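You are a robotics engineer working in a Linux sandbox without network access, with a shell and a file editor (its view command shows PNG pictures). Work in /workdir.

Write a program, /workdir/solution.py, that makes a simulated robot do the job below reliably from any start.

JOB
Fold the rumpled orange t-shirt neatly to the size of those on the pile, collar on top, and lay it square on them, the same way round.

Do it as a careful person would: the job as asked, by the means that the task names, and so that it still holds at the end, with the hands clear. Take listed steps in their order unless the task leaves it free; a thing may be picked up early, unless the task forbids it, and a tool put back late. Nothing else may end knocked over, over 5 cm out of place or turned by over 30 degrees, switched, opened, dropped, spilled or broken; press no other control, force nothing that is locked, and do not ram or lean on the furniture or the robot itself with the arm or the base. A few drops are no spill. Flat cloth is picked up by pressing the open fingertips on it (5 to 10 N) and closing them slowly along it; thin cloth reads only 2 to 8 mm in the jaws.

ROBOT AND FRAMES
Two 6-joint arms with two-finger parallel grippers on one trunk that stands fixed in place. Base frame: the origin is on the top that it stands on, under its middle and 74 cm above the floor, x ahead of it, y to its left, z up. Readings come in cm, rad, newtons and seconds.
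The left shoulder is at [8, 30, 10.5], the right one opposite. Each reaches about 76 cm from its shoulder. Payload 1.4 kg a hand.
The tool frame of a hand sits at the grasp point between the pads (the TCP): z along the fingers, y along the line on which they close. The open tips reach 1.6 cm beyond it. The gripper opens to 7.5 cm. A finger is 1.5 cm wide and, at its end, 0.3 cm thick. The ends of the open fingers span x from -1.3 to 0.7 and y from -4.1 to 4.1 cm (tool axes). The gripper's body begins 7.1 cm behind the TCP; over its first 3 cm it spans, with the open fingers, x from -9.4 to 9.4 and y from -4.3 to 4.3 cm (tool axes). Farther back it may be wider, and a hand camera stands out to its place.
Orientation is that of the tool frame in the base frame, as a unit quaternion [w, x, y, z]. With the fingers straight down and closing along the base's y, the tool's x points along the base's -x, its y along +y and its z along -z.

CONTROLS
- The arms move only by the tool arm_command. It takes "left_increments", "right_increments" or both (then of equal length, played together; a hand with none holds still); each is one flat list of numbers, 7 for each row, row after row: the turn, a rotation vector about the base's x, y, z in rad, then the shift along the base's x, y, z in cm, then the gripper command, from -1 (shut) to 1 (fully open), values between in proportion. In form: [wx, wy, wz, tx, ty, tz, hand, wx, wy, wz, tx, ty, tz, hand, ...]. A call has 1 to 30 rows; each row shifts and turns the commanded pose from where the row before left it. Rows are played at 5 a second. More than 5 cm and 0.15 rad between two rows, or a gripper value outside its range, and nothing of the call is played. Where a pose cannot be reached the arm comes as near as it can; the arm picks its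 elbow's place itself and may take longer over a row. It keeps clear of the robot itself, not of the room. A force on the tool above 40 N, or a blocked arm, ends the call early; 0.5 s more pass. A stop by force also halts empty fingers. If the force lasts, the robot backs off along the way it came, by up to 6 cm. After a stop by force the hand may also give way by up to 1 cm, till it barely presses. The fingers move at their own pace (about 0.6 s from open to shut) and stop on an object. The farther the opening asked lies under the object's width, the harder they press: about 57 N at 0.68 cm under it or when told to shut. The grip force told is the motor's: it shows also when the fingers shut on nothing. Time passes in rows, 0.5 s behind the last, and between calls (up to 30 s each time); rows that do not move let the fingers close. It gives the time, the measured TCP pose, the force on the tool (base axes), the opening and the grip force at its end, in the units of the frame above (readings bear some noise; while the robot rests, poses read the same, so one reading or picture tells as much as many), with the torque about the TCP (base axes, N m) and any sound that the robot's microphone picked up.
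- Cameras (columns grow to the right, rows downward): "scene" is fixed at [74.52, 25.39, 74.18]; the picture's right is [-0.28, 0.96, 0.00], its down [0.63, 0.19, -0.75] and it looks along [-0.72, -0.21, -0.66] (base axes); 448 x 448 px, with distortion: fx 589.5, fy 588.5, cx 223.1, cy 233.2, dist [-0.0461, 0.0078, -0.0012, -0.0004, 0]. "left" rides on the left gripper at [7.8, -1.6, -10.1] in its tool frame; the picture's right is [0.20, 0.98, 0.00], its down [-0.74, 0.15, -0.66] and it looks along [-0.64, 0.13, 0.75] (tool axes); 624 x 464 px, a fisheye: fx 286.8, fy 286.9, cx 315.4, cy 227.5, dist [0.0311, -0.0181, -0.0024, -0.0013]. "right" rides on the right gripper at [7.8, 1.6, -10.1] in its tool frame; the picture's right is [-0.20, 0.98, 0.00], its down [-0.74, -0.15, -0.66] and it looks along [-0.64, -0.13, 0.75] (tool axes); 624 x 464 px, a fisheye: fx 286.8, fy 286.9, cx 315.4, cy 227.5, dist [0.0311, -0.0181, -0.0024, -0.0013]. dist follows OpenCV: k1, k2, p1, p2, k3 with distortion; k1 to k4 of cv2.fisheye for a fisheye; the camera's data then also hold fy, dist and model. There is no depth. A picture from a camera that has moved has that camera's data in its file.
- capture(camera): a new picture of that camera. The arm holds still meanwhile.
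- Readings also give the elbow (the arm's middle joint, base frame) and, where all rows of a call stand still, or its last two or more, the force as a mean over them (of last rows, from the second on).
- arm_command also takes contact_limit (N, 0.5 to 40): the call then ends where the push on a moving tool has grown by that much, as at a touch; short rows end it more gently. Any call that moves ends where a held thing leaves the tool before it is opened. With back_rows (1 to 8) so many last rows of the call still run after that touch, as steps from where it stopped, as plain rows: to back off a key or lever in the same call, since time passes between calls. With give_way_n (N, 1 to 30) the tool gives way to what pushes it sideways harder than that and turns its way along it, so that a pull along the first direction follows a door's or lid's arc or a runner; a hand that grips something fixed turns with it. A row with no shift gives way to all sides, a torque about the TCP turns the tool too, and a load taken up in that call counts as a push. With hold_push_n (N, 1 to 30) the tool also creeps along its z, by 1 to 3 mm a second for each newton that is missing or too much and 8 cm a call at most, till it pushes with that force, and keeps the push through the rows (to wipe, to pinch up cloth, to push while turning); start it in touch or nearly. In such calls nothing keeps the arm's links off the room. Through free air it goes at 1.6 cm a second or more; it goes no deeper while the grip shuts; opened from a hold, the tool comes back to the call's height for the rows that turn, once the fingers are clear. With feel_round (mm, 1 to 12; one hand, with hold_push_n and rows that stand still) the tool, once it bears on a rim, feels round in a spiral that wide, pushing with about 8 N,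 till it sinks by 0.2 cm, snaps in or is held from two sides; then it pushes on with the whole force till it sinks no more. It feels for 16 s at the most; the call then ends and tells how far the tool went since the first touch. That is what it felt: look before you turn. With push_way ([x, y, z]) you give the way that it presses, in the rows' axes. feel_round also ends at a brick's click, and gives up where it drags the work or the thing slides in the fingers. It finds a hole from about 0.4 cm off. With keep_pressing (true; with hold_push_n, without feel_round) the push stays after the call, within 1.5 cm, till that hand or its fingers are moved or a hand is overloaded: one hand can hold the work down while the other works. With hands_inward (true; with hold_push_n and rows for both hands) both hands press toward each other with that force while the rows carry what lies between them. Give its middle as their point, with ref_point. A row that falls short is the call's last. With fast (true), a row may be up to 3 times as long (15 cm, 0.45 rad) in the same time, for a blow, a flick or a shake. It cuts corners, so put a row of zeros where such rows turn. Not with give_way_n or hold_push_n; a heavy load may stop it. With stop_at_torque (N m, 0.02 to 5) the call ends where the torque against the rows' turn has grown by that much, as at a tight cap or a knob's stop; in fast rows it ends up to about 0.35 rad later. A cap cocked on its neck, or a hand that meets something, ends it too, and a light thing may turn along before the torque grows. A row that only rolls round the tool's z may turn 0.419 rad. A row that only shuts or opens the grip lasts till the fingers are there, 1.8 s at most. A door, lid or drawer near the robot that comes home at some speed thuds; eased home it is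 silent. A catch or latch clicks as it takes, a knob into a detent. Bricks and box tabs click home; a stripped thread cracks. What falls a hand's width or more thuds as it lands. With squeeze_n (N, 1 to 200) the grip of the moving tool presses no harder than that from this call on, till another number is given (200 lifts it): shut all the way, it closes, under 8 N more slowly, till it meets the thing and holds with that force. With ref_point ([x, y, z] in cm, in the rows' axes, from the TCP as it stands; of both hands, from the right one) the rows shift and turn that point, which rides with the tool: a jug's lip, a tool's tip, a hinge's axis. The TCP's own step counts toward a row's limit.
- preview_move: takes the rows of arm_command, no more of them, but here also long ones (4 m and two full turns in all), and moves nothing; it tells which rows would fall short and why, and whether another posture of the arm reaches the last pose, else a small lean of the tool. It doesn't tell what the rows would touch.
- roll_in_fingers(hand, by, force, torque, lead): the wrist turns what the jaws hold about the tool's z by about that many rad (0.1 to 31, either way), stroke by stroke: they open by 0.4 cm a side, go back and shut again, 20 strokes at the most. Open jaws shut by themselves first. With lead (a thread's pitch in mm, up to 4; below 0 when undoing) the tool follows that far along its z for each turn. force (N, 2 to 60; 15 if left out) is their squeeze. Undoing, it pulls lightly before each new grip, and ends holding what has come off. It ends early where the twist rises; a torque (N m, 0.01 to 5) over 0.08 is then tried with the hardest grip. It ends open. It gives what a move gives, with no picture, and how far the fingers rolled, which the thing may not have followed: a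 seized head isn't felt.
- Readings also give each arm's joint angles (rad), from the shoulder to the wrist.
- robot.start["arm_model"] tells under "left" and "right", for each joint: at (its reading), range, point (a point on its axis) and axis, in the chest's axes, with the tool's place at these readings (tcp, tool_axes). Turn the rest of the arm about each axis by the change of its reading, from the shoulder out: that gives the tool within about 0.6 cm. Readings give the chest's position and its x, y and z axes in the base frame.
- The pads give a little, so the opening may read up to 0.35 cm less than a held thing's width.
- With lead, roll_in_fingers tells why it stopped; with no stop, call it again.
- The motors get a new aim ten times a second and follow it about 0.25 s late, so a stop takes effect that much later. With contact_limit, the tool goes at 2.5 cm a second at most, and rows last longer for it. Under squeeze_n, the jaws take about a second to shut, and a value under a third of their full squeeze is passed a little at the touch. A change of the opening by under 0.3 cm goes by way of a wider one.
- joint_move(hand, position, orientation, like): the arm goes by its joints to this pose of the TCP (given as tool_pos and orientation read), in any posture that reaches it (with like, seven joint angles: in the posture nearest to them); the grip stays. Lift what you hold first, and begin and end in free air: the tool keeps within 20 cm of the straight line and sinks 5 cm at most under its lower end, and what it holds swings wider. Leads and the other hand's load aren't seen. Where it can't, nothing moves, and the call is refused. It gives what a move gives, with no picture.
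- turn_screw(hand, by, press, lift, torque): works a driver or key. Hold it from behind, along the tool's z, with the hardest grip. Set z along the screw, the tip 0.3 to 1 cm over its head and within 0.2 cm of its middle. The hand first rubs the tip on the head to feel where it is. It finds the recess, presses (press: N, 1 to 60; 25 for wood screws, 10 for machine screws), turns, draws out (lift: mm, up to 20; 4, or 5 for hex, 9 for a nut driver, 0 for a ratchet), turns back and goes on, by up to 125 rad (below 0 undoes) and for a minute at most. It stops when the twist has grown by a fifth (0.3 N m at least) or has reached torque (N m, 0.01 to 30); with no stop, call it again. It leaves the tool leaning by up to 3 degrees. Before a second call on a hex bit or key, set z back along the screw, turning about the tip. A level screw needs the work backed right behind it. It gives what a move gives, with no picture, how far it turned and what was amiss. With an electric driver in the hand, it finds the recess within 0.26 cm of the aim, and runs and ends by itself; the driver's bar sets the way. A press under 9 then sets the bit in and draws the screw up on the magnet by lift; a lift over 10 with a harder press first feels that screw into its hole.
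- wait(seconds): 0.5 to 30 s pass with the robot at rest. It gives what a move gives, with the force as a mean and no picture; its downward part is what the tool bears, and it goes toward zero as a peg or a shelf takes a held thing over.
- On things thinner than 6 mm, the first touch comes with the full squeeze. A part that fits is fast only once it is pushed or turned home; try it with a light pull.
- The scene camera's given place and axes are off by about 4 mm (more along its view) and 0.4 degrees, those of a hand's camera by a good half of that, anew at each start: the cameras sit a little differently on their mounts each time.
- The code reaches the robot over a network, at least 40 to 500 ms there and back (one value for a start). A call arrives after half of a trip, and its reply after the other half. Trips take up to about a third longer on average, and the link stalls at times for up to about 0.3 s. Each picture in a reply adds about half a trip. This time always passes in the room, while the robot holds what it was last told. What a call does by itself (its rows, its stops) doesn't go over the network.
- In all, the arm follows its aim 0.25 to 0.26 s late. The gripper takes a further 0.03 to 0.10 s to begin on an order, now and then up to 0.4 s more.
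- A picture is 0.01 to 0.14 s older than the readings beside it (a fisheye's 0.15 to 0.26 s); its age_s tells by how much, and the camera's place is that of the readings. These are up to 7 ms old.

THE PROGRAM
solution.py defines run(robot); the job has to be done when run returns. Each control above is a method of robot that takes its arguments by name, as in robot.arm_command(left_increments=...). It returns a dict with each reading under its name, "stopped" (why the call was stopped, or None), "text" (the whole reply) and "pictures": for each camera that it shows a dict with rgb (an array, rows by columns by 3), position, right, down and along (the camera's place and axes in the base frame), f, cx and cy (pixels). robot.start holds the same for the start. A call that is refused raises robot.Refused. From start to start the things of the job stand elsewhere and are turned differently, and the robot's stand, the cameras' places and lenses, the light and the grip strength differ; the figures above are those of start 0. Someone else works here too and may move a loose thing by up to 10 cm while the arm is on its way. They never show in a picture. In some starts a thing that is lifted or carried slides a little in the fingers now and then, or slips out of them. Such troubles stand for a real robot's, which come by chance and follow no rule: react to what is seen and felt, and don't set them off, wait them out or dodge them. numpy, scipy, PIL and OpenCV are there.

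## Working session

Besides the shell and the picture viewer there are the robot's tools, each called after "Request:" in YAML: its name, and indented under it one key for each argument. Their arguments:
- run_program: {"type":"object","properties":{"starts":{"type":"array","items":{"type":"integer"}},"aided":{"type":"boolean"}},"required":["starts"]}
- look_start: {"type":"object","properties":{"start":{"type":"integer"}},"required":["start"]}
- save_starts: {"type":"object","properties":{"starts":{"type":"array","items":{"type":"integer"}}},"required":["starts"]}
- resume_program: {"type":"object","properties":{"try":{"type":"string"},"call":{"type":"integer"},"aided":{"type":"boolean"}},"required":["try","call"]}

Start 0 reads:
clock: 0.0
left_tool_pos: [39.4, 29.57, 12.29]
left_orientation: [-0.009, -0.001, 1.0, -0.004]
left_ft_force: [-0.4, 0.2, -0.2]
left_ft_torque: [0.01, 0.0, -0.02]
left_finger_gap: 7.49
left_grip_force: 0.1
left_joint angles: [0.007, 0.431, 0.0, 1.309, 1.417, 1.562, 0.009]
left_elbow: [19.0, 29.89, 34.5]
right_tool_pos: [39.65, -29.52, 12.41]
right_orientation: [-0.01, 0.0, 1.0, 0.004]
right_ft_force: [0.0, 1.0, -0.1]
right_ft_torque: [0.01, -0.02, -0.05]
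right_finger_gap: 7.49
right_grip_force: 0.0
right_joint angles: [0.009, 0.445, 0.0, 1.285, 1.431, 1.564, 0.009]
right_elbow: [19.4, -29.9, 34.29]
chest position: [-0.01, -0.02, 10.51]
chest axes: [[1.0, 0.0, 0.0], [0.0, 1.0, 0.0], [0.0, 0.0, 1.0]]
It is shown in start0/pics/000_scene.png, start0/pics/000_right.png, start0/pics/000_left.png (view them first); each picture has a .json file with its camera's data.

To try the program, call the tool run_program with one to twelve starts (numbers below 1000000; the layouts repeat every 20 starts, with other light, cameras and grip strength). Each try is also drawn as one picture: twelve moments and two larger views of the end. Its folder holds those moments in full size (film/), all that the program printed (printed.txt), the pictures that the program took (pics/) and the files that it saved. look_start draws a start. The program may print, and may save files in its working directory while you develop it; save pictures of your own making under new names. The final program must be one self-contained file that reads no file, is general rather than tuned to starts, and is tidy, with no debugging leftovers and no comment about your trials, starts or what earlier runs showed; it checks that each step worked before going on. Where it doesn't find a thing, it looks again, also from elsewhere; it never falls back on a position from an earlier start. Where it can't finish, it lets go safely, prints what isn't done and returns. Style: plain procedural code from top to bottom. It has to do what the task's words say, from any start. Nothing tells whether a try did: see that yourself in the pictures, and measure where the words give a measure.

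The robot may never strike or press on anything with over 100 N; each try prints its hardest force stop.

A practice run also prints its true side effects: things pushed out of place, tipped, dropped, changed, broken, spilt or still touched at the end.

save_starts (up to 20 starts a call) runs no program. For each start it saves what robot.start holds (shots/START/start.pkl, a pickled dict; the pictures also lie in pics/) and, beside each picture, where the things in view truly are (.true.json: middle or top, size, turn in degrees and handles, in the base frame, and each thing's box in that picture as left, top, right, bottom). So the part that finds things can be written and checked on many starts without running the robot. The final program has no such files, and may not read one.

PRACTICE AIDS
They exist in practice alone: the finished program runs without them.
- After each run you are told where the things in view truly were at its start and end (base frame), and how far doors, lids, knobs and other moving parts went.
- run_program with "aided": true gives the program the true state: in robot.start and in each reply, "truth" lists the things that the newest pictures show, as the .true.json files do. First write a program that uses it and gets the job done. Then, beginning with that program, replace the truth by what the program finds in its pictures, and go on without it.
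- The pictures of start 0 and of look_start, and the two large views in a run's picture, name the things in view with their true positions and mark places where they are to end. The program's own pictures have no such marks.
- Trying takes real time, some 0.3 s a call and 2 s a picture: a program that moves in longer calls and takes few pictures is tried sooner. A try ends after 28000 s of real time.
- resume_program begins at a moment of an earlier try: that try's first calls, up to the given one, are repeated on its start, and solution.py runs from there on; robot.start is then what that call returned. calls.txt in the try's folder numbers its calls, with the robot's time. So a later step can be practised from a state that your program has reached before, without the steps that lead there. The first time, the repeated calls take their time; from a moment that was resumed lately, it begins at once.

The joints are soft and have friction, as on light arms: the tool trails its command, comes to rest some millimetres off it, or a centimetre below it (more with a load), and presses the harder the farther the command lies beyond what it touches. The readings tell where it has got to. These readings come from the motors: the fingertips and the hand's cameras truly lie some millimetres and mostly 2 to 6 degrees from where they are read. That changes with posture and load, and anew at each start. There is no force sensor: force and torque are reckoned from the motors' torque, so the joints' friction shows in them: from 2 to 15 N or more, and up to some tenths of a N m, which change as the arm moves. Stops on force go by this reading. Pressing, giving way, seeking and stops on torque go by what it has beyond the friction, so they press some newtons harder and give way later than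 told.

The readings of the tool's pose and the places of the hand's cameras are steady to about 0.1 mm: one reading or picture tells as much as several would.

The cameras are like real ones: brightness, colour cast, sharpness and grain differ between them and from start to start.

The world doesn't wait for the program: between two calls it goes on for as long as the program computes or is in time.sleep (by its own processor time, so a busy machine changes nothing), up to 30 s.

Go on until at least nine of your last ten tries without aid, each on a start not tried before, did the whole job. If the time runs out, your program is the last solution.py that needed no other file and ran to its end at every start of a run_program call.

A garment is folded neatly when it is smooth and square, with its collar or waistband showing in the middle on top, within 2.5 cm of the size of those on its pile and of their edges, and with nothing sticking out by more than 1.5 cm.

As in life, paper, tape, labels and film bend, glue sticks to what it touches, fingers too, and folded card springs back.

```bash
cd /workdir; ls -laR . | head -50; cat start0/pics/*.json; nproc; free -g; python3 -c "import cv2, scipy, numpy; print(cv2.__version__, scipy.__version__, numpy.__version__)"
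```

```text
.:
total 16
drwxr-xr-x  4 agent agent 4096 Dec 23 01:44 .
drwxr-xr-x 22 root  root  4096 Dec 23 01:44 ..
drwxr-xr-x  2 agent agent 4096 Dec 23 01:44 pics
drwxr-xr-x  3 agent agent 4096 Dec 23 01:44 start0

./pics:
total 8
drwxr-xr-x 2 agent agent 4096 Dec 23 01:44 .
drwxr-xr-x 4 agent agent 4096 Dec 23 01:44 ..

./start0:
total 12
drwxr-xr-x 3 agent agent 4096 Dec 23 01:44 .
drwxr-xr-x 4 agent agent 4096 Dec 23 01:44 ..
drwxr-xr-x 2 agent agent 4096 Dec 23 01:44 pics

./start0/pics:
total 1012
drwxr-xr-x 2 agent agent   4096 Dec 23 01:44 .
drwxr-xr-x 3 agent agent   4096 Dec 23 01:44 ..
-rw-r--r-- 1 agent agent    273 Jan  1  1970 000_left.json
-rw-r--r-- 1 agent agent 347802 Jan  1  1970 000_left.png
-rw-r--r-- 1 agent agent    272 Jan  1  1970 000_right.json
-rw-r--r-- 1 agent agent 396493 Jan  1  1970 000_right.png
-rw-r--r-- 1 agent agent    273 Jan  1  1970 000_scene.json
-rw-r--r-- 1 agent agent 269147 Jan  1  1970 000_scene.png
{"position": [31.76, 27.93, 22.53], "right": [-0.2027, 0.9793, -0.0034], "down": [0.7497, 0.1575, 0.6427], "along": [0.6299, 0.1278, -0.7661], "f": 286.8, "cx": 315.4, "cy": 227.5, "fy": 286.9, "dist": [0.0311, -0.0181, -0.0024, -0.0013], "model": "fisheye", "age_s": 0.22}{"position": [32.05, -27.95, 22.6], "right": [0.204, 0.979, 0.0043], "down": [0.7513, -0.1594, 0.6405], "along": [0.6277, -0.1274, -0.7679], "f": 286.8, "cx": 315.4, "cy": 227.5, "fy": 286.9, "dist": [0.0311, -0.0181, -0.0024, -0.0013], "model": "fisheye", "age_s": 0.233}{"position": [74.52, 25.39, 74.18], "right": [-0.2837, 0.9589, 0.0], "down": [0.6343, 0.1877, -0.75], "along": [-0.7192, -0.2128, -0.6614], "f": 589.5, "cx": 223.1, "cy": 233.2, "fy": 588.5, "dist": [-0.0461, 0.0078, -0.0012, -0.0004, 0], "model": "radial", "age_s": 0.061}2
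               total        used        free      shared  buff/cache   available
Mem:               3           0           3           0           0           3
Swap:              0           0           0
4.12.0 1.16.1 2.3.5
```

View /workdir/start0/pics/000_scene.png

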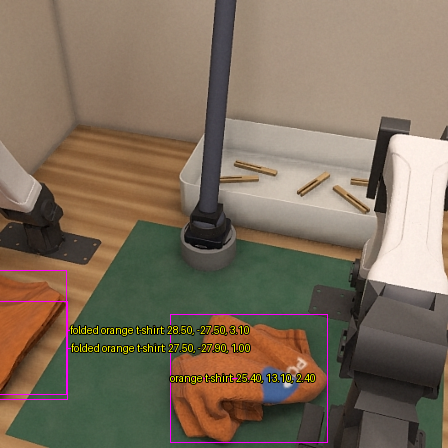

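View /workdir/start0/pics/000_right.png

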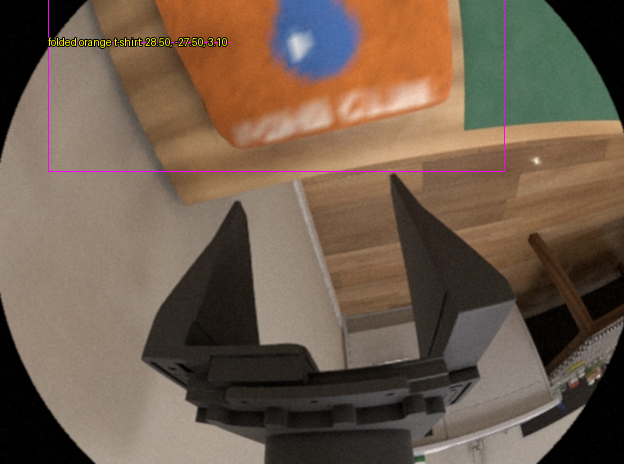

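View /workdir/start0/pics/000_left.png

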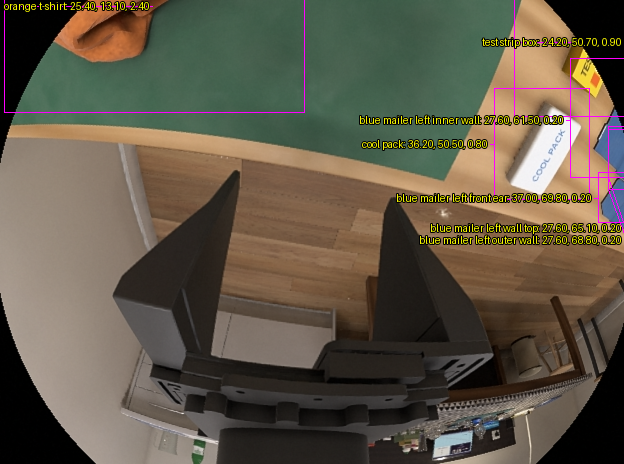

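Request:
save_starts:
  starts: [0,1,2,3,4,5,6,7,8,9,10,11,12,13,14,15,16,17,18,19]

```text
shots/0: start.pkl, pics/000_scene.true.json, pics/000_right.true.json, pics/000_left.true.json
shots/1: start.pkl, pics/000_scene.true.json, pics/000_right.true.json, pics/000_left.true.json
shots/2: start.pkl, pics/000_scene.true.json, pics/000_right.true.json, pics/000_left.true.json
shots/3: start.pkl, pics/000_scene.true.json, pics/000_right.true.json, pics/000_left.true.json
shots/4: start.pkl, pics/000_scene.true.json, pics/000_right.true.json, pics/000_left.true.json
shots/5: start.pkl, pics/000_scene.true.json, pics/000_right.true.json, pics/000_left.true.json
shots/6: start.pkl, pics/000_scene.true.json, pics/000_right.true.json, pics/000_left.true.json
shots/7: start.pkl, pics/000_scene.true.json, pics/000_right.true.json, pics/000_left.true.json
shots/8: start.pkl, pics/000_scene.true.json, pics/000_right.true.json, pics/000_left.true.json
shots/9: start.pkl, pics/000_scene.true.json, pics/000_right.true.json, pics/000_left.true.json
shots/10: start.pkl, pics/000_scene.true.json, pics/000_right.true.json, pics/000_left.true.json
shots/11: start.pkl, pics/000_scene.true.json, pics/000_right.true.json, pics/000_left.true.json
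shots/12: start.pkl, pics/000_scene.true.json, pics/000_right.true.json, pics/000_left.true.json
shots/13: start.pkl, pics/000_scene.true.json, pics/000_right.true.json, pics/000_left.true.json
shots/14: start.pkl, pics/000_scene.true.json, pics/000_right.true.json, pics/000_left.true.json
shots/15: start.pkl, pics/000_scene.true.json, pics/000_right.true.json, pics/000_left.true.json
shots/16: start.pkl, pics/000_scene.true.json, pics/000_right.true.json, pics/000_left.true.json
shots/17: start.pkl, pics/000_scene.true.json, pics/000_right.true.json, pics/000_left.true.json
shots/18: start.pkl, pics/000_scene.true.json, pics/000_right.true.json, pics/000_left.true.json
shots/19: start.pkl, pics/000_scene.true.json, pics/000_right.true.json, pics/000_left.true.json
```

```bash
cd /workdir; ls shots/0 shots/0/pics; cat shots/0/pics/*.true.json; python3 -c "
import pickle
d=pickle.load(open('shots/0/start.pkl','rb'))
for k,v in d.items():
    if k!='pictures': print(k,':',v)
print({k:(v if k!='rgb' else v.shape) for k,v in d['pictures']['scene'].items()})
"
python3 -c "
import cv2,numpy as np
ims=[cv2.putText(cv2.imread(f'shots/{i}/pics/000_scene.png'),str(i),(5,25),0,0.9,(255,255,0),2) for i in range(20)]
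cv2.imwrite('pics/all_a.png',np.vstack([np.hstack(ims[r*4:r*4+4]) for r in range(3)]))
cv2.imwrite('pics/all_b.png',np.vstack([np.hstack(ims[r*4:r*4+4]) for r in range(3,5)]))
"; pip list 2>/dev/null; which gcc g++ cc clang
```

```text
shots/0:
pics
start.pkl

shots/0/pics:
000_left.json
000_left.png
000_left.true.json
000_right.json
000_right.png
000_right.true.json
000_scene.json
000_scene.png
000_scene.true.json
{"time_s": 0.0, "things": [{"name": "orange t-shirt", "centre": [25.4, 13.1, 2.4], "corners": [[36.2, 8.4, 0.1], [23.4, 25.1, 2.7], [14.5, 20.0, 1.2], [25.6, 2.4, 1.1]], "top_z": 6.8, "own_corners": [[24.1, 15.8, 0.1], [23.4, 13.4, 0.1], [28.8, 8.8, 0.1], [17.2, 12.9, 0.7]], "lies_open": 0.23, "neck": [31.3, 14.5, 1.0], "box": [4, -98, 304, 112]}, {"name": "folded orange t-shirt", "centre": [28.5, -27.5, 3.1], "size": [18.9, 22.9, 2.1], "yaw": 91.0, "tilt": 0, "foot_top_z": [2.1, 4.2]}, {"name": "folded orange t-shirt", "centre": [27.5, -27.9, 1.0], "size": [18.9, 22.9, 2.1], "yaw": 89.0, "tilt": 0, "foot_top_z": [-0.2, 2.2]}, {"name": "cool pack", "centre": [36.2, 50.5, 0.8], "size": [8.8, 5.0, 1.6], "yaw": -179.0, "tilt": 0, "foot_top_z": [0.0, 1.6], "box": [494, 88, 589, 199]}, {"name": "test strip box", "centre": [24.2, 50.7, 0.9], "size": [8.5, 4.2, 1.7], "yaw": 178.0, "tilt": 0, "foot_top_z": [0.0, 1.7], "box": [514, -35, 628, 116]}, {"name": "blue mailer left inner wall", "centre": [27.6, 61.5, 0.2], "handles": [[27.6, 59.0, 0.2]], "moves": "turns", "axis": [-1.0, 0.0, 0.0], "pivot": [27.6, 64.8, 0.2], "now": 0.0, "shut_open": [90.0, 0.0], "box": [570, 58, 638, 177]}, {"name": "blue mailer left wall top", "centre": [27.6, 65.1, 0.2], "moves": "turns", "axis": [-1.0, 0.0, 0.0], "pivot": [27.6, 65.5, 0.2], "now": 0.0, "shut_open": [90.0, 0.0], "box": [608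, 126, 638, 177]}, {"name": "blue mailer left front ear", "centre": [37.0, 69.8, 0.2], "handles": [[36.6, 67.6, 0.2]], "moves": "turns", "axis": [-1.0, 0.0, 0.0], "pivot": [37.2, 72.5, 0.2], "now": -0.0, "shut_open": [90.0, 0.0], "box": [598, 172, 634, 222]}, {"name": "blue mailer left outer wall", "centre": [27.6, 68.8, 0.2], "moves": "turns", "axis": [-1.0, 0.0, 0.0], "pivot": [27.6, 72.2, 0.2], "now": 0.0, "shut_open": [90.0, 0.0], "box": [608, 129, 640, 189]}]}{"time_s": 0.0, "things": [{"name": "orange t-shirt", "centre": [25.4, 13.1, 2.4], "corners": [[36.2, 8.4, 0.1], [23.4, 25.1, 2.7], [14.5, 20.0, 1.2], [25.6, 2.4, 1.1]], "top_z": 6.8, "own_corners": [[24.1, 15.8, 0.1], [23.4, 13.4, 0.1], [28.8, 8.8, 0.1], [17.2, 12.9, 0.7]], "lies_open": 0.23, "neck": [31.3, 14.5, 1.0]}, {"name": "folded orange t-shirt", "centre": [28.5, -27.5, 3.1], "size": [18.9, 22.9, 2.1], "yaw": 91.0, "tilt": 0, "foot_top_z": [2.1, 4.2], "box": [48, -84, 504, 171]}, {"name": "folded orange t-shirt", "centre": [27.5, -27.9, 1.0], "size": [18.9, 22.9, 2.1], "yaw": 89.0, "tilt": 0, "foot_top_z": [-0.2, 2.2]}, {"name": "cool pack", "centre": [36.2, 50.5, 0.8], "size": [8.8, 5.0, 1.6], "yaw": -179.0, "tilt": 0, "foot_top_z": [0.0, 1.6]}, {"name": "test strip box", "centre": [24.2, 50.7, 0.9], "size": [8.5, 4.2, 1.7], "yaw": 178.0, "tilt": 0, "foot_top_z": [0.0, 1.7]}, {"name": "blue mailer left inner wall", "centre": [27.6, 61.5, 0.2], "handles": [[27.6, 59.0, 0.2]], "moves": "turns", "axis": [-1.0, 0.0, 0.0], "pivot": [27.6, 64.8, 0.2], "now": 0.0, "shut_open": [90.0, 0.0]}, {"name": "blue mailer left wall top", "centre": [27.6, 65.1, 0.2], "moves": "turns", "axis": [-1.0, 0.0, 0.0], "pivot": [27.6, 65.5, 0.2], "now": 0.0, "shut_open": [90.0, 0.0]}, {"name": "blue mailer left front ear", "centre":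 [37.0, 69.8, 0.2], "handles": [[36.6, 67.6, 0.2]], "moves": "turns", "axis": [-1.0, 0.0, 0.0], "pivot": [37.2, 72.5, 0.2], "now": -0.0, "shut_open": [90.0, 0.0]}, {"name": "blue mailer left outer wall", "centre": [27.6, 68.8, 0.2], "moves": "turns", "axis": [-1.0, 0.0, 0.0], "pivot": [27.6, 72.2, 0.2], "now": 0.0, "shut_open": [90.0, 0.0]}]}{"time_s": 0.0, "things": [{"name": "orange t-shirt", "centre": [25.4, 13.1, 2.4], "corners": [[36.2, 8.4, 0.1], [23.4, 25.1, 2.7], [14.5, 20.0, 1.2], [25.6, 2.4, 1.1]], "top_z": 6.8, "own_corners": [[24.1, 15.8, 0.1], [23.4, 13.4, 0.1], [28.8, 8.8, 0.1], [17.2, 12.9, 0.7]], "lies_open": 0.23, "neck": [31.3, 14.5, 1.0], "box": [170, 314, 327, 442]}, {"name": "folded orange t-shirt", "centre": [28.5, -27.5, 3.1], "size": [18.9, 22.9, 2.1], "yaw": 91.0, "tilt": 0, "foot_top_z": [2.1, 4.2], "box": [-13, 270, 66, 394]}, {"name": "folded orange t-shirt", "centre": [27.5, -27.9, 1.0], "size": [18.9, 22.9, 2.1], "yaw": 89.0, "tilt": 0, "foot_top_z": [-0.2, 2.2], "box": [-13, 301, 67, 399]}, {"name": "cool pack", "centre": [36.2, 50.5, 0.8], "size": [8.8, 5.0, 1.6], "yaw": -179.0, "tilt": 0, "foot_top_z": [0.0, 1.6]}, {"name": "test strip box", "centre": [24.2, 50.7, 0.9], "size": [8.5, 4.2, 1.7], "yaw": 178.0, "tilt": 0, "foot_top_z": [0.0, 1.7]}, {"name": "blue mailer left inner wall", "centre": [27.6, 61.5, 0.2], "handles": [[27.6, 59.0, 0.2]], "moves": "turns", "axis": [-1.0, 0.0, 0.0], "pivot": [27.6, 64.8, 0.2], "now": 0.0, "shut_open": [90.0, 0.0]}, {"name": "blue mailer left wall top", "centre": [27.6, 65.1, 0.2], "moves": "turns", "axis": [-1.0, 0.0, 0.0], "pivot": [27.6, 65.5, 0.2], "now": 0.0, "shut_open": [90.0, 0.0]}, {"name": "blue mailer left front ear", "centre": [37.0, 69.8, 0.2], "handles": [[36.6, 67.6, 0.2]], "moves": "turns",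 "axis": [-1.0, 0.0, 0.0], "pivot": [37.2, 72.5, 0.2], "now": -0.0, "shut_open": [90.0, 0.0]}, {"name": "blue mailer left outer wall", "centre": [27.6, 68.8, 0.2], "moves": "turns", "axis": [-1.0, 0.0, 0.0], "pivot": [27.6, 72.2, 0.2], "now": 0.0, "shut_open": [90.0, 0.0]}]}stopped : None
text : clock: 0.0
left_tool_pos: [39.4, 29.57, 12.29]
left_orientation: [-0.009, -0.001, 1.0, -0.004]
left_ft_force: [-0.4, 0.2, -0.2]
left_ft_torque: [0.01, 0.0, -0.02]
left_finger_gap: 7.49
left_grip_force: 0.1
left_joint angles: [0.007, 0.431, 0.0, 1.309, 1.417, 1.562, 0.009]
left_elbow: [19.0, 29.89, 34.5]
right_tool_pos: [39.65, -29.52, 12.41]
right_orientation: [-0.01, 0.0, 1.0, 0.004]
right_ft_force: [0.0, 1.0, -0.1]
right_ft_torque: [0.01, -0.02, -0.05]
right_finger_gap: 7.49
right_grip_force: 0.0
right_joint angles: [0.009, 0.445, 0.0, 1.285, 1.431, 1.564, 0.009]
right_elbow: [19.4, -29.9, 34.29]
chest position: [-0.01, -0.02, 10.51]
chest axes: [[1.0, 0.0, 0.0], [0.0, 1.0, 0.0], [0.0, 0.0, 1.0]]
clock : 0.0
left_tool_pos : [39.4, 29.57, 12.29]
left_orientation : [-0.009, -0.001, 1.0, -0.004]
left_ft_force : [-0.4, 0.2, -0.2]
left_ft_torque : [0.01, 0.0, -0.02]
left_finger_gap : 7.49
left_grip_force : 0.1
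left_joint angles : [0.007, 0.431, 0.0, 1.309, 1.417, 1.562, 0.009]
left_elbow : [19.0, 29.89, 34.5]
right_tool_pos : [39.65, -29.52, 12.41]
right_orientation : [-0.01, 0.0, 1.0, 0.004]
right_ft_force : [0.0, 1.0, -0.1]
right_ft_torque : [0.01, -0.02, -0.05]
right_finger_gap : 7.49
right_grip_force : 0.0
right_joint angles : [0.009, 0.445, 0.0, 1.285, 1.431, 1.564, 0.009]
right_elbow : [19.4, -29.9, 34.29]
chest position : [-0.01, -0.02, 10.51]
chest axes : [[1.0, 0.0, 0.0], [0.0, 1.0, 0.0], [0.0, 0.0, 1.0]]
arm_model : {'left': {'at': [0.00768, 0.43127, 0.0, 1.3097, 1.41738, 1.56259, 0.00855], 'range': [[-2.58309, 3.01942], [-1.53589, 2.05949], [0.0, 0.0], [0.03491, 3.05433], [-1.53589, 1.53589], [0.03491, 3.10669], [-2.05949, 2.05949]], 'point': [[6.0, 30.0, -4.09], [8.0, 29.98, 0.0], [8.0, 29.98, 0.0], [19.03, 29.9, 23.99], [44.19, 29.71, 25.75], [48.02, 29.68, 18.29], [44.01, 29.68, 14.82]], 'axis': [[0.0, 0.0, -1.0], [0.0077, 1.0, 0.0], [0.0, 0.0, 0.0], [0.0077, 1.0, 0.0], [0.0077, 1.0, 0.0], [0.9998, -0.0077, -0.0168], [0.0168, 0.0081, 0.9998]], 'slides': [False, False, False, False, False, False, False], 'tcp': [39.39, 29.57, 1.8], 'tool_axes': [[-0.9999, -0.001, 0.0168], [-0.0011, 1.0, -0.0081], [-0.0168, -0.0081, -0.9998]]}, 'right': {'at': [0.00925, 0.44576, 0.0, 1.28456, 1.431, 1.56329, 0.0089], 'range': [[-2.58309, 3.01942], [-1.53589, 2.05949], [0.0, 0.0], [0.03491, 3.05433], [-1.53589, 1.53589], [0.03491, 3.10669], [-2.05949, 2.05949]], 'point': [[6.0, -30.0, -4.09], [8.0, -29.98, 0.0], [8.0, -29.98, 0.0], [19.38, -29.87, 23.82], [44.52, -29.64, 25.86], [48.33, -29.61, 18.38], [44.31, -29.62, 14.93]], 'axis': [[0.0, 0.0, 1.0], [-0.0093, 1.0, 0.0], [0.0, 0.0, 0.0], [-0.0093, 1.0, 0.0], [-0.0093, 1.0, 0.0], [-0.9998, -0.0093, 0.0197], [-0.0197, 0.0074, -0.9998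]], 'slides': [False, False, False, False, False, False, False], 'tcp': [39.65, -29.52, 1.92], 'tool_axes': [[-0.9998, -0.0004, 0.0197], [-0.0003, 1.0, 0.0074], [-0.0197, 0.0074, -0.9998]]}}
{'position': array([74.52, 25.39, 74.18]), 'right': array([-0.2837,  0.9589,  0.    ]), 'down': array([ 0.6343,  0.1877, -0.75  ]), 'along': array([-0.7192, -0.2128, -0.6614]), 'f': 589.5, 'cx': 223.1, 'cy': 233.2, 'fy': 588.5, 'dist': array([-0.0461,  0.0078, -0.0012, -0.0004,  0.    ]), 'model': 'radial', 'age_s': 0.061, 'rgb': (448, 448, 3)}which: no gcc in (/usr/local/sbin:/usr/local/bin:/usr/sbin:/usr/bin:/sbin:/bin)
which: no g++ in (/usr/local/sbin:/usr/local/bin:/usr/sbin:/usr/bin:/sbin:/bin)
which: no cc in (/usr/local/sbin:/usr/local/bin:/usr/sbin:/usr/bin:/sbin:/bin)
which: no clang in (/usr/local/sbin:/usr/local/bin:/usr/sbin:/usr/bin:/sbin:/bin)
```

View /workdir/pics/all_a.png

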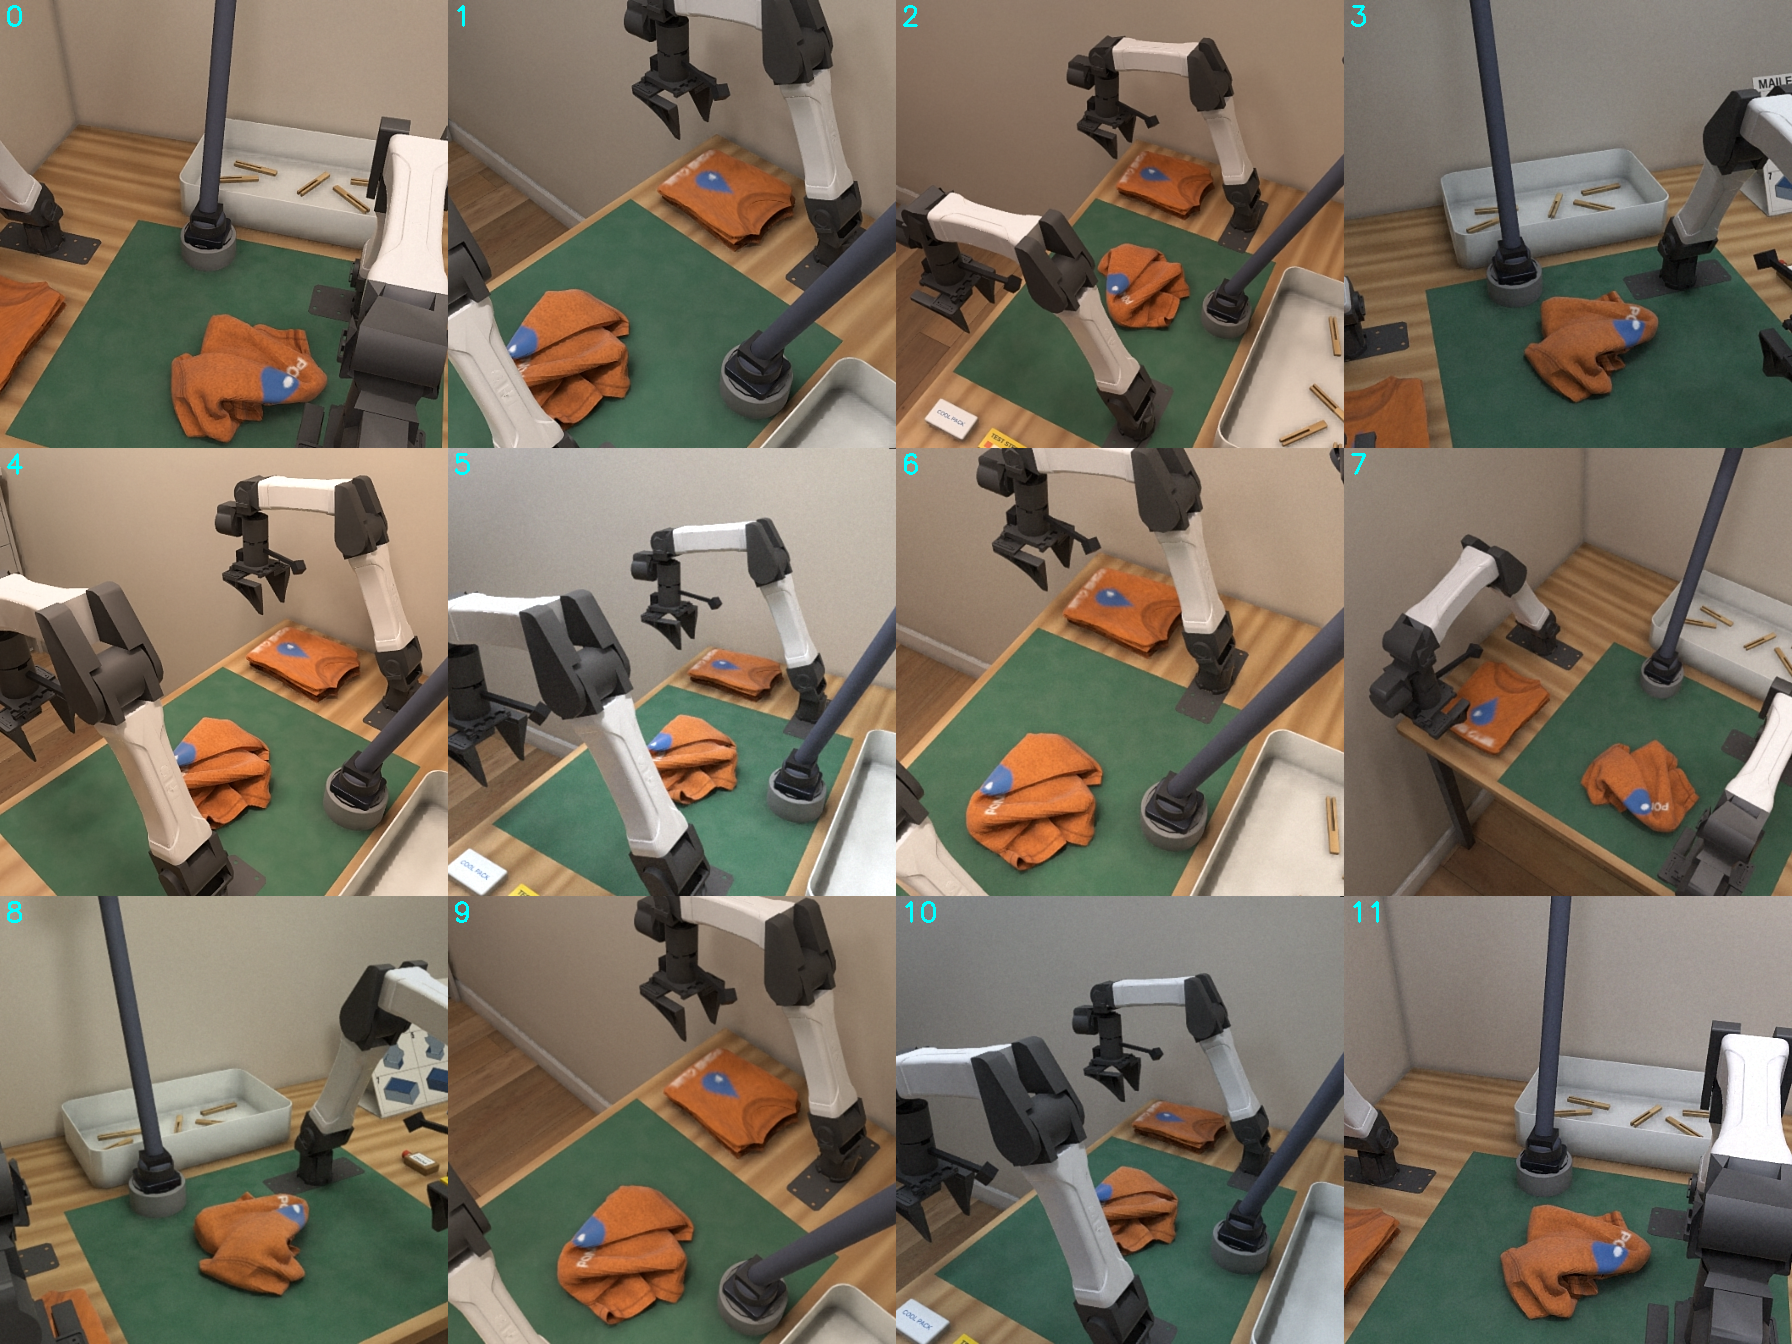

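View /workdir/pics/all_b.png

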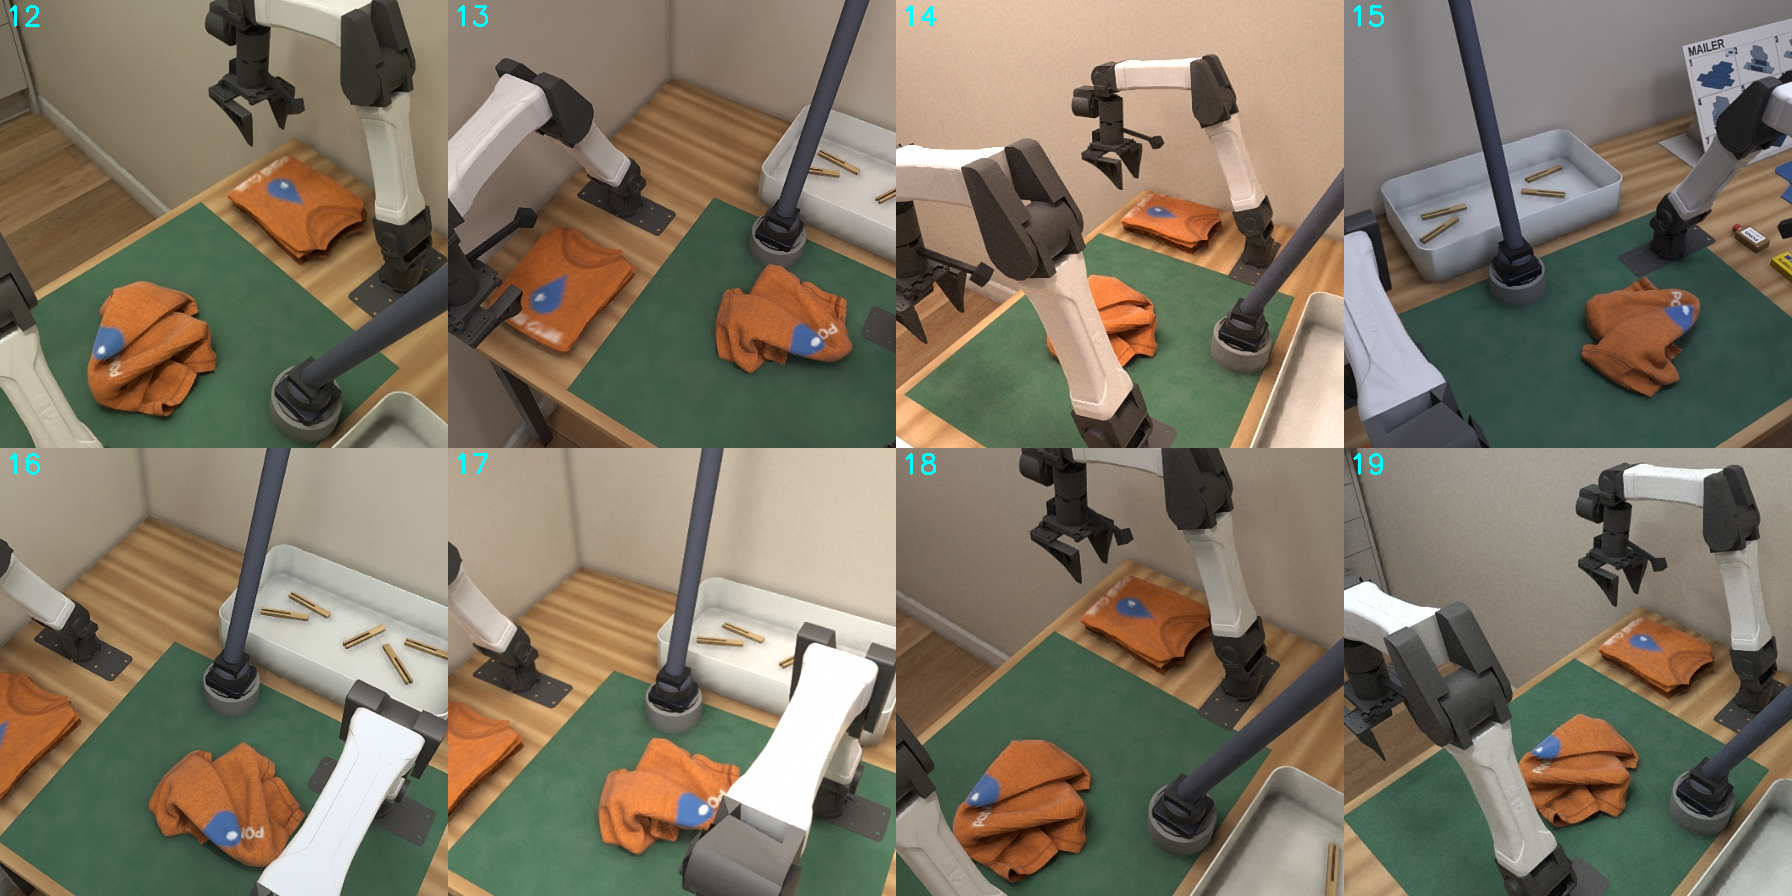

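```bash
cd /workdir; python3 -c "
import json,pickle,numpy as np
names={}
for i in range(20):
    t=json.load(open(f'shots/{i}/pics/000_scene.true.json'))['things']
    d=pickle.load(open(f'shots/{i}/start.pkl','rb'))
    print(i, 'cam',d['pictures']['scene']['position'],d['pictures']['scene']['f'],d['pictures']['left']['f'], d['left_tool_pos'],d['chest position'])
    for x in t:
        if x['name']=='orange t-shirt':
            oc=np.array(x['own_corners']); v=oc[2]-oc[3]
            print('   ',x['centre'],x['own_corners'],x['neck'],x['lies_open'],x['top_z'],round(np.degrees(np.arctan2(v[1],v[0]))),round(np.linalg.norm(v),1))
        elif x['name'].startswith('folded'): print('    pile',x['centre'],x['size'],x['yaw'])
        else: names.setdefault(x['name'],[]).append((i,x['centre'],x.get('size')))
for k,v in names.items(): print(k,v[:4])
"; python3 -c "
import pkgutil; print([m.name for m in pkgutil.iter_modules() if 'site-packages' in str(m.module_finder)])"; python3 --version
```

```text
0 cam [74.52 25.39 74.18] 589.5 286.8 [39.4, 29.57, 12.29] [-0.01, -0.02, 10.51]
    [25.4, 13.1, 2.4] [[24.1, 15.8, 0.1], [23.4, 13.4, 0.1], [28.8, 8.8, 0.1], [17.2, 12.9, 0.7]] [31.3, 14.5, 1.0] 0.23 6.8 -19 12.3
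    pile [28.5, -27.5, 3.1] [18.9, 22.9, 2.1] 91.0
    pile [27.5, -27.9, 1.0] [18.9, 22.9, 2.1] 89.0
1 cam [-22.33  39.98  76.48] 589.5 286.8 [39.65, 29.58, 12.69] [0.01, -0.02, 10.5]
    [23.8, 15.3, 2.4] [[23.1, 18.2, 0.1], [21.9, 16.0, 0.1], [26.2, 10.4, 0.1], [15.7, 16.7, 0.7]] [29.9, 15.3, 1.0] 0.23 6.8 -31 12.3
    pile [28.5, -27.5, 3.1] [18.9, 22.9, 2.1] 91.0
    pile [27.5, -27.9, 1.0] [18.9, 22.9, 2.1] 89.0
2 cam [-14.58  76.71 101.68] 589.5 286.8 [39.69, 29.52, 12.74] [0.01, -0.02, 10.5]
    [20.2, 0.4, 2.4] [[19.0, 3.2, 0.1], [18.2, 0.8, 0.1], [23.3, -4.1, 0.1], [11.9, 0.6, 0.7]] [26.2, 1.4, 1.0] 0.23 6.8 -22 12.3
    pile [28.5, -32.5, 3.1] [18.9, 22.9, 2.1] 91.0
    pile [27.5, -32.9, 1.0] [18.9, 22.9, 2.1] 89.0
3 cam [ 82.08 -15.09  69.92] 589.5 286.8 [39.59, 29.53, 12.02] [0.01, -0.0, 10.51]
    [18.0, 8.2, 2.4] [[16.9, 11.1, 0.1], [16.0, 8.7, 0.1], [21.0, 3.7, 0.1], [9.8, 8.8, 0.7]] [24.1, 9.0, 1.0] 0.23 6.8 -24 12.3
    pile [28.5, -27.5, 3.1] [18.9, 22.9, 2.1] 91.0
4 cam [-18.59  54.27  66.84] 494.2 286.8 [39.55, 29.55, 11.9] [0.02, -0.02, 10.51]
    [22.2, 9.4, 2.4] [[21.9, 12.4, 0.1], [20.4, 10.4, 0.1], [23.8, 4.2, 0.1], [14.4, 12.1, 0.7]] [28.2, 8.5, 1.0] 0.23 6.8 -40 12.3
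    pile [28.5, -27.5, 3.1] [18.9, 22.9, 2.1] 91.0
    pile [27.5, -27.9, 1.0] [18.9, 22.9, 2.1] 89.0
5 cam [-13.14  64.61  59.58] 460.0 286.8 [39.76, 29.55, 12.73] [0.0, -0.01, 10.51]
    [22.0, -0.4, 2.4] [[22.4, 2.6, 0.1], [20.5, 1.0, 0.1], [22.4, -5.9, 0.1], [15.1, 4.0, 0.7]] [27.7, -2.7, 1.0] 0.23 6.8 -54 12.3
    pile [28.5, -37.5, 3.1] [18.9, 22.9, 2.1] 91.0
    pile [27.5, -37.9, 1.0] [18.9, 22.9, 2.1] 89.0
6 cam [-13.89  41.31  82.82] 589.5 286.8 [39.74, 29.56, 12.8] [-0.01, 0.01, 10.52]
    [20.4, 6.3, 2.4] [[20.9, 9.3, 0.1], [18.9, 7.7, 0.1], [20.6, 0.8, 0.1], [13.6, 10.9, 0.7]] [26.0, 3.9, 1.0] 0.23 6.8 -55 12.3
    pile [28.5, -37.5, 3.1] [18.9, 22.9, 2.1] 91.0
    pile [27.5, -37.9, 1.0] [18.9, 22.9, 2.1] 89.0
7 cam [ 84.57  30.56 111.44] 589.5 286.8 [39.68, 29.6, 12.69] [0.01, -0.0, 10.49]
    [27.7, 9.4, 2.4] [[28.2, 12.4, 0.1], [26.2, 10.8, 0.1], [27.9, 3.9, 0.1], [20.9, 14.1, 0.7]] [33.2, 6.9, 1.0] 0.23 6.8 -56 12.4
    pile [28.5, -27.5, 3.1] [18.9, 22.9, 2.1] 91.0
    pile [27.5, -27.9, 1.0] [18.9, 22.9, 2.1] 89.0
8 cam [ 83.5  -30.48  59.89] 589.5 286.8 [39.57, 29.57, 12.44] [0.02, -0.0, 10.49]
    [19.4, 8.9, 2.4] [[17.5, 11.3, 0.1], [17.3, 8.8, 0.1], [23.5, 5.4, 0.1], [11.3, 7.0, 0.7]] [24.9, 11.4, 1.0] 0.23 6.8 -7 12.3
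    pile [28.5, -27.5, 3.1] [18.9, 22.9, 2.1] 91.0
9 cam [-16.86  33.27  84.65] 589.5 286.8 [39.7, 29.58, 12.32] [0.01, 0.01, 10.49]
    [19.3, 6.8, 2.4] [[19.2, 9.9, 0.1], [17.6, 7.9, 0.1], [20.7, 1.6, 0.1], [11.7, 9.9, 0.7]] [25.3, 5.7, 1.0] 0.24 6.8 -43 12.3
    pile [28.5, -27.5, 3.1] [18.9, 22.9, 2.1] 91.0
    pile [27.5, -27.9, 1.0] [18.9, 22.9, 2.1] 89.0
10 cam [-13.35  65.24  58.64] 462.8 286.8 [39.58, 29.6, 11.71] [-0.0, 0.01, 10.51]
    [22.6, 0.1, 2.4] [[23.1, 3.1, 0.1], [21.1, 1.5, 0.1], [22.7, -5.4, 0.1], [15.9, 4.8, 0.7]] [28.1, -2.4, 1.0] 0.23 6.8 -56 12.3
    pile [28.5, -37.5, 3.1] [18.9, 22.9, 2.1] 91.0
    pile [27.5, -37.9, 1.0] [18.9, 22.9, 2.1] 89.0
11 cam [80.93 25.09 66.98] 589.5 286.8 [39.73, 29.55, 12.74] [-0.01, -0.0, 10.5]
    [19.2, 9.7, 2.4] [[17.4, 12.2, 0.1], [17.2, 9.7, 0.1], [23.2, 6.1, 0.1], [11.1, 8.2, 0.7]] [24.9, 12.0, 1.0] 0.24 6.8 -10 12.3
    pile [28.5, -27.5, 3.1] [18.9, 22.9, 2.1] 91.0
    pile [27.5, -27.9, 1.0] [18.9, 22.9, 2.1] 89.0
12 cam [-21.45  33.95  81.37] 589.5 286.8 [39.67, 29.56, 12.74] [-0.01, -0.0, 10.5]
    [23.7, 10.6, 2.4] [[22.0, 13.1, 0.1], [21.7, 10.6, 0.1], [27.7, 6.9, 0.1], [15.6, 9.1, 0.7]] [29.4, 12.9, 1.0] 0.24 6.8 -10 12.3
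    pile [28.5, -27.5, 3.1] [18.9, 22.9, 2.1] 91.0
    pile [27.5, -27.9, 1.0] [18.9, 22.9, 2.1] 89.0
13 cam [64.92 16.62 85.46] 566.1 286.8 [39.19, 29.58, 12.23] [0.0, 0.0, 10.5]
    [15.3, 7.5, 2.4] [[14.1, 10.4, 0.1], [13.2, 8.0, 0.1], [18.2, 3.0, 0.1], [7.0, 8.0, 0.7]] [21.3, 8.3, 1.0] 0.23 6.8 -24 12.3
    pile [28.5, -27.5, 3.1] [18.9, 22.9, 2.1] 91.0
    pile [27.5, -27.9, 1.0] [18.9, 22.9, 2.1] 89.0
14 cam [-11.64  62.82  62.51] 470.2 286.8 [39.29, 29.56, 12.21] [0.02, -0.01, 10.49]
    [24.0, 6.7, 2.4] [[24.0, 9.8, 0.1], [22.3, 8.0, 0.1], [24.9, 1.3, 0.1], [16.6, 10.4, 0.7]] [29.8, 5.1, 1.0] 0.23 6.8 -48 12.3
    pile [28.5, -32.5, 3.1] [18.9, 22.9, 2.1] 91.0
    pile [27.5, -32.9, 1.0] [18.9, 22.9, 2.1] 89.0
15 cam [ 68.75 -32.84  75.77] 589.5 286.8 [39.71, 29.54, 12.83] [-0.01, -0.01, 10.51]
    [21.3, 11.5, 2.4] [[20.3, 14.4, 0.1], [19.3, 12.0, 0.1], [24.2, 6.9, 0.1], [13.1, 12.1, 0.7]] [27.4, 12.2, 1.0] 0.23 6.8 -25 12.3
    pile [28.5, -32.5, 3.1] [18.9, 22.9, 2.1] 91.0
16 cam [53.64 32.81 86.03] 589.5 286.8 [39.32, 29.53, 12.28] [0.01, -0.01, 10.49]
    [19.7, 10.6, 2.4] [[20.0, 13.6, 0.1], [18.1, 12.0, 0.1], [20.2, 5.2, 0.1], [12.6, 14.8, 0.7]] [25.4, 8.5, 1.0] 0.23 6.8 -52 12.3
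    pile [28.5, -27.5, 3.1] [18.9, 22.9, 2.1] 91.0
    pile [27.5, -27.9, 1.0] [18.9, 22.9, 2.1] 89.0
17 cam [66.34 35.25 76.36] 589.5 286.8 [39.64, 29.52, 13.02] [-0.02, -0.02, 10.49]
    [18.0, 8.5, 2.4] [[16.7, 11.2, 0.1], [16.0, 8.8, 0.1], [21.3, 4.2, 0.1], [9.8, 8.4, 0.7]] [24.0, 9.7, 1.0] 0.23 6.8 -20 12.3
    pile [28.5, -27.5, 3.1] [18.9, 22.9, 2.1] 91.0
    pile [27.5, -27.9, 1.0] [18.9, 22.9, 2.1] 89.0
18 cam [-17.13  39.48  81.58] 589.5 286.8 [39.59, 29.58, 12.12] [0.0, -0.01, 10.52]
    [20.9, 11.1, 2.4] [[20.8, 14.2, 0.1], [19.2, 12.3, 0.1], [22.1, 5.8, 0.1], [13.3, 14.4, 0.7]] [26.8, 9.8, 1.0] 0.23 6.8 -44 12.3
    pile [28.5, -32.5, 3.1] [18.9, 22.9, 2.1] 91.0
    pile [27.5, -32.9, 1.0] [18.9, 22.9, 2.1] 89.0
19 cam [-17.37  50.5   71.84] 501.2 286.8 [39.38, 29.55, 12.15] [0.01, -0.01, 10.5]
    [20.2, 7.3, 2.4] [[20.6, 10.3, 0.1], [18.7, 8.7, 0.1], [20.6, 1.8, 0.1], [13.3, 11.7, 0.7]] [25.9, 5.0, 1.0] 0.24 6.8 -54 12.3
    pile [28.5, -27.5, 3.1] [18.9, 22.9, 2.1] 91.0
    pile [27.5, -27.9, 1.0] [18.9, 22.9, 2.1] 89.0
cool pack [(0, [36.2, 50.5, 0.8], [8.8, 5.0, 1.6]), (1, [36.2, 50.5, 0.8], [8.8, 5.0, 1.6]), (2, [36.2, 45.5, 0.8], [8.8, 5.0, 1.6]), (3, [36.2, 50.5, 0.8], [8.8, 5.0, 1.6])]
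test strip box [(0, [24.2, 50.7, 0.9], [8.5, 4.2, 1.7]), (1, [24.2, 50.7, 0.9], [8.5, 4.2, 1.7]), (2, [24.2, 45.7, 0.9], [8.5, 4.2, 1.7]), (3, [24.2, 50.7, 0.9], [8.5, 4.2, 1.7])]
blue mailer left inner wall [(0, [27.6, 61.5, 0.2], None), (1, [27.6, 61.5, 0.2], None), (2, [27.6, 56.5, 0.2], None), (3, [27.6, 61.5, 0.2], None)]
blue mailer left wall top [(0, [27.6, 65.1, 0.2], None), (1, [27.6, 65.1, 0.2], None), (2, [27.6, 60.1, 0.2], None), (3, [27.6, 65.1, 0.2], None)]
blue mailer left front ear [(0, [37.0, 69.8, 0.2], None), (1, [37.0, 69.8, 0.2], None), (2, [37.0, 64.8, 0.2], None), (3, [37.0, 69.8, 0.2], None)]
blue mailer left outer wall [(0, [27.6, 68.8, 0.2], None), (1, [27.6, 68.8, 0.2], None), (2, [27.6, 63.8, 0.2], None), (3, [27.6, 68.8, 0.2], None)]
pond sample flask [(2, [12.5, 45.5, 1.0], [7.6, 4.0, 2.0]), (3, [12.5, 50.5, 1.0], [7.6, 4.0, 2.0]), (8, [12.5, 50.5, 1.0], [7.6, 4.0, 2.0]), (15, [12.5, 45.5, 1.0], [7.6, 4.0, 2.0])]
blue mailer left back ear [(5, [18.3, 59.8, 0.2], None)]
blue mailer front wall [(5, [37.1, 72.5, 0.2], None), (6, [37.1, 72.5, 0.2], None), (10, [37.1, 72.5, 0.2], None)]
['OpenGL', 'PIL', 'absl', 'etils', 'fsspec', 'glfw', 'importlib_resources', 'mujoco', 'numpy', 'scipy', 'typing_extensions', 'zipp']
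Python 3.13.15
```

Request:
look_start:
  start: 7

```text
clock: 0.0
left_tool_pos: [39.68, 29.6, 12.69]
left_orientation: [-0.003, 0.0, 1.0, -0.003]
left_ft_force: [0.0, -0.1, -0.9]
left_ft_torque: [-0.02, -0.01, -0.01]
left_finger_gap: 7.5
left_grip_force: 0.0
left_joint angles: [0.007, 0.433, 0.0, 1.29, 1.422, 1.564, 0.009]
left_elbow: [19.1, 29.89, 34.51]
right_tool_pos: [39.68, -29.61, 12.4]
right_orientation: [-0.009, 0.001, 1.0, 0.003]
right_ft_force: [-0.4, -0.1, -0.6]
right_ft_torque: [0.04, -0.03, 0.01]
right_finger_gap: 7.5
right_grip_force: 0.0
right_joint angles: [0.007, 0.445, 0.0, 1.286, 1.428, 1.564, 0.009]
right_elbow: [19.29, -29.9, 34.28]
chest position: [0.01, -0.0, 10.49]
chest axes: [[1.0, 0.0, 0.0], [0.0, 1.0, 0.0], [0.0, 0.0, 1.0]]
pictures: runs/002_start7/pics/000_scene.png, runs/002_start7/pics/000_right.png, runs/002_start7/pics/000_left.png
```

```bash
cd /workdir; mkdir -p dev; cat > dev/geo.py <<'E'
import numpy as np, cv2, pickle, json
def project(cam,P):
    P=np.asarray(P,float); d=P-np.asarray(cam['position'])
    x=d@np.asarray(cam['right']); y=d@np.asarray(cam['down']); z=d@np.asarray(cam['along'])
    k=cam['dist']
    if cam['model']=='fisheye':
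        r=np.hypot(x,y)+1e-9; t=np.arctan2(r,z); t2=t*t
        td=t*(1+k[0]*t2+k[1]*t2**2+k[2]*t2**3+k[3]*t2**4)
        a=x/r*td;b=y/r*td; ok=t<1.06
    else:
        zz=np.maximum(z,1e-3);x=x/zz;y=y/zz;r2=x*x+y*y
        s=1+k[0]*r2+k[1]*r2**2+k[4]*r2**3
        a=x*s+2*k[2]*x*y+k[3]*(r2+2*x*x); b=y*s+k[2]*(r2+2*y*y)+2*k[3]*x*y; ok=(z>0)&(r2<1)
    u=cam['f']*a+cam['cx'];v=cam['fy']*b+cam['cy']
    return np.where(ok,u,-1e4),np.where(ok,v,-1e4)
def top(cam,z=0,x0=-25,x1=55,y0=-60,y1=70,s=6):
    X,Y=np.meshgrid(np.arange(x0,x1,1/s),np.arange(y0,y1,1/s),indexing='ij')
    u,v=project(cam,np.stack([X,Y,np.full_like(X,z)],-1))
    im=cv2.remap(np.ascontiguousarray(cam['rgb'][...,::-1]),u.astype('f4'),v.astype('f4'),cv2.INTER_LINEAR)
    return im
def grid(im,x0=-25,x1=55,y0=-60,y1=70,s=6,st=10):
    o=im.copy()
    for x in range(-100,100,st):
        cv2.line(o,(0,int((x-x0)*s)),(o.shape[1],int((x-x0)*s)),(255,255,255),1)
    for y in range(-100,100,st):
        cv2.line(o,(int((y-y0)*s),0),(int((y-y0)*s),o.shape[0]),(255,255,255),1)
    o=cv2.addWeighted(o,.25,im,.75,0)
    for x in range(-100,100,st): cv2.putText(o,str(x),(2,int((x-x0)*s)),0,.4,(0,255,255),1)
    for y in range(-100,100,st): cv2.putText(o,str(y),(int((y-y0)*s),10),0,.4,(0,255,255),1)
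    return o
def loadcam(p):
    c=json.load(open(p[:-4]+'.json')); c['rgb']=cv2.imread(p)[...,::-1].copy()
    for k in ('position','right','down','along','dist'): c[k]=np.array(c[k],float)
    return c
E
python3 -c "
import sys; sys.path.insert(0,'dev')
from geo import *
ims=[]
for i in (7,2,5,13):
    d=pickle.load(open(f'shots/{i}/start.pkl','rb'))
    ims.append(grid(top(d['pictures']['scene'])))
cv2.imwrite('pics/t.png',np.vstack([np.hstack(ims[:2]),np.hstack(ims[2:])]))
"
```

```text
(no output)
```

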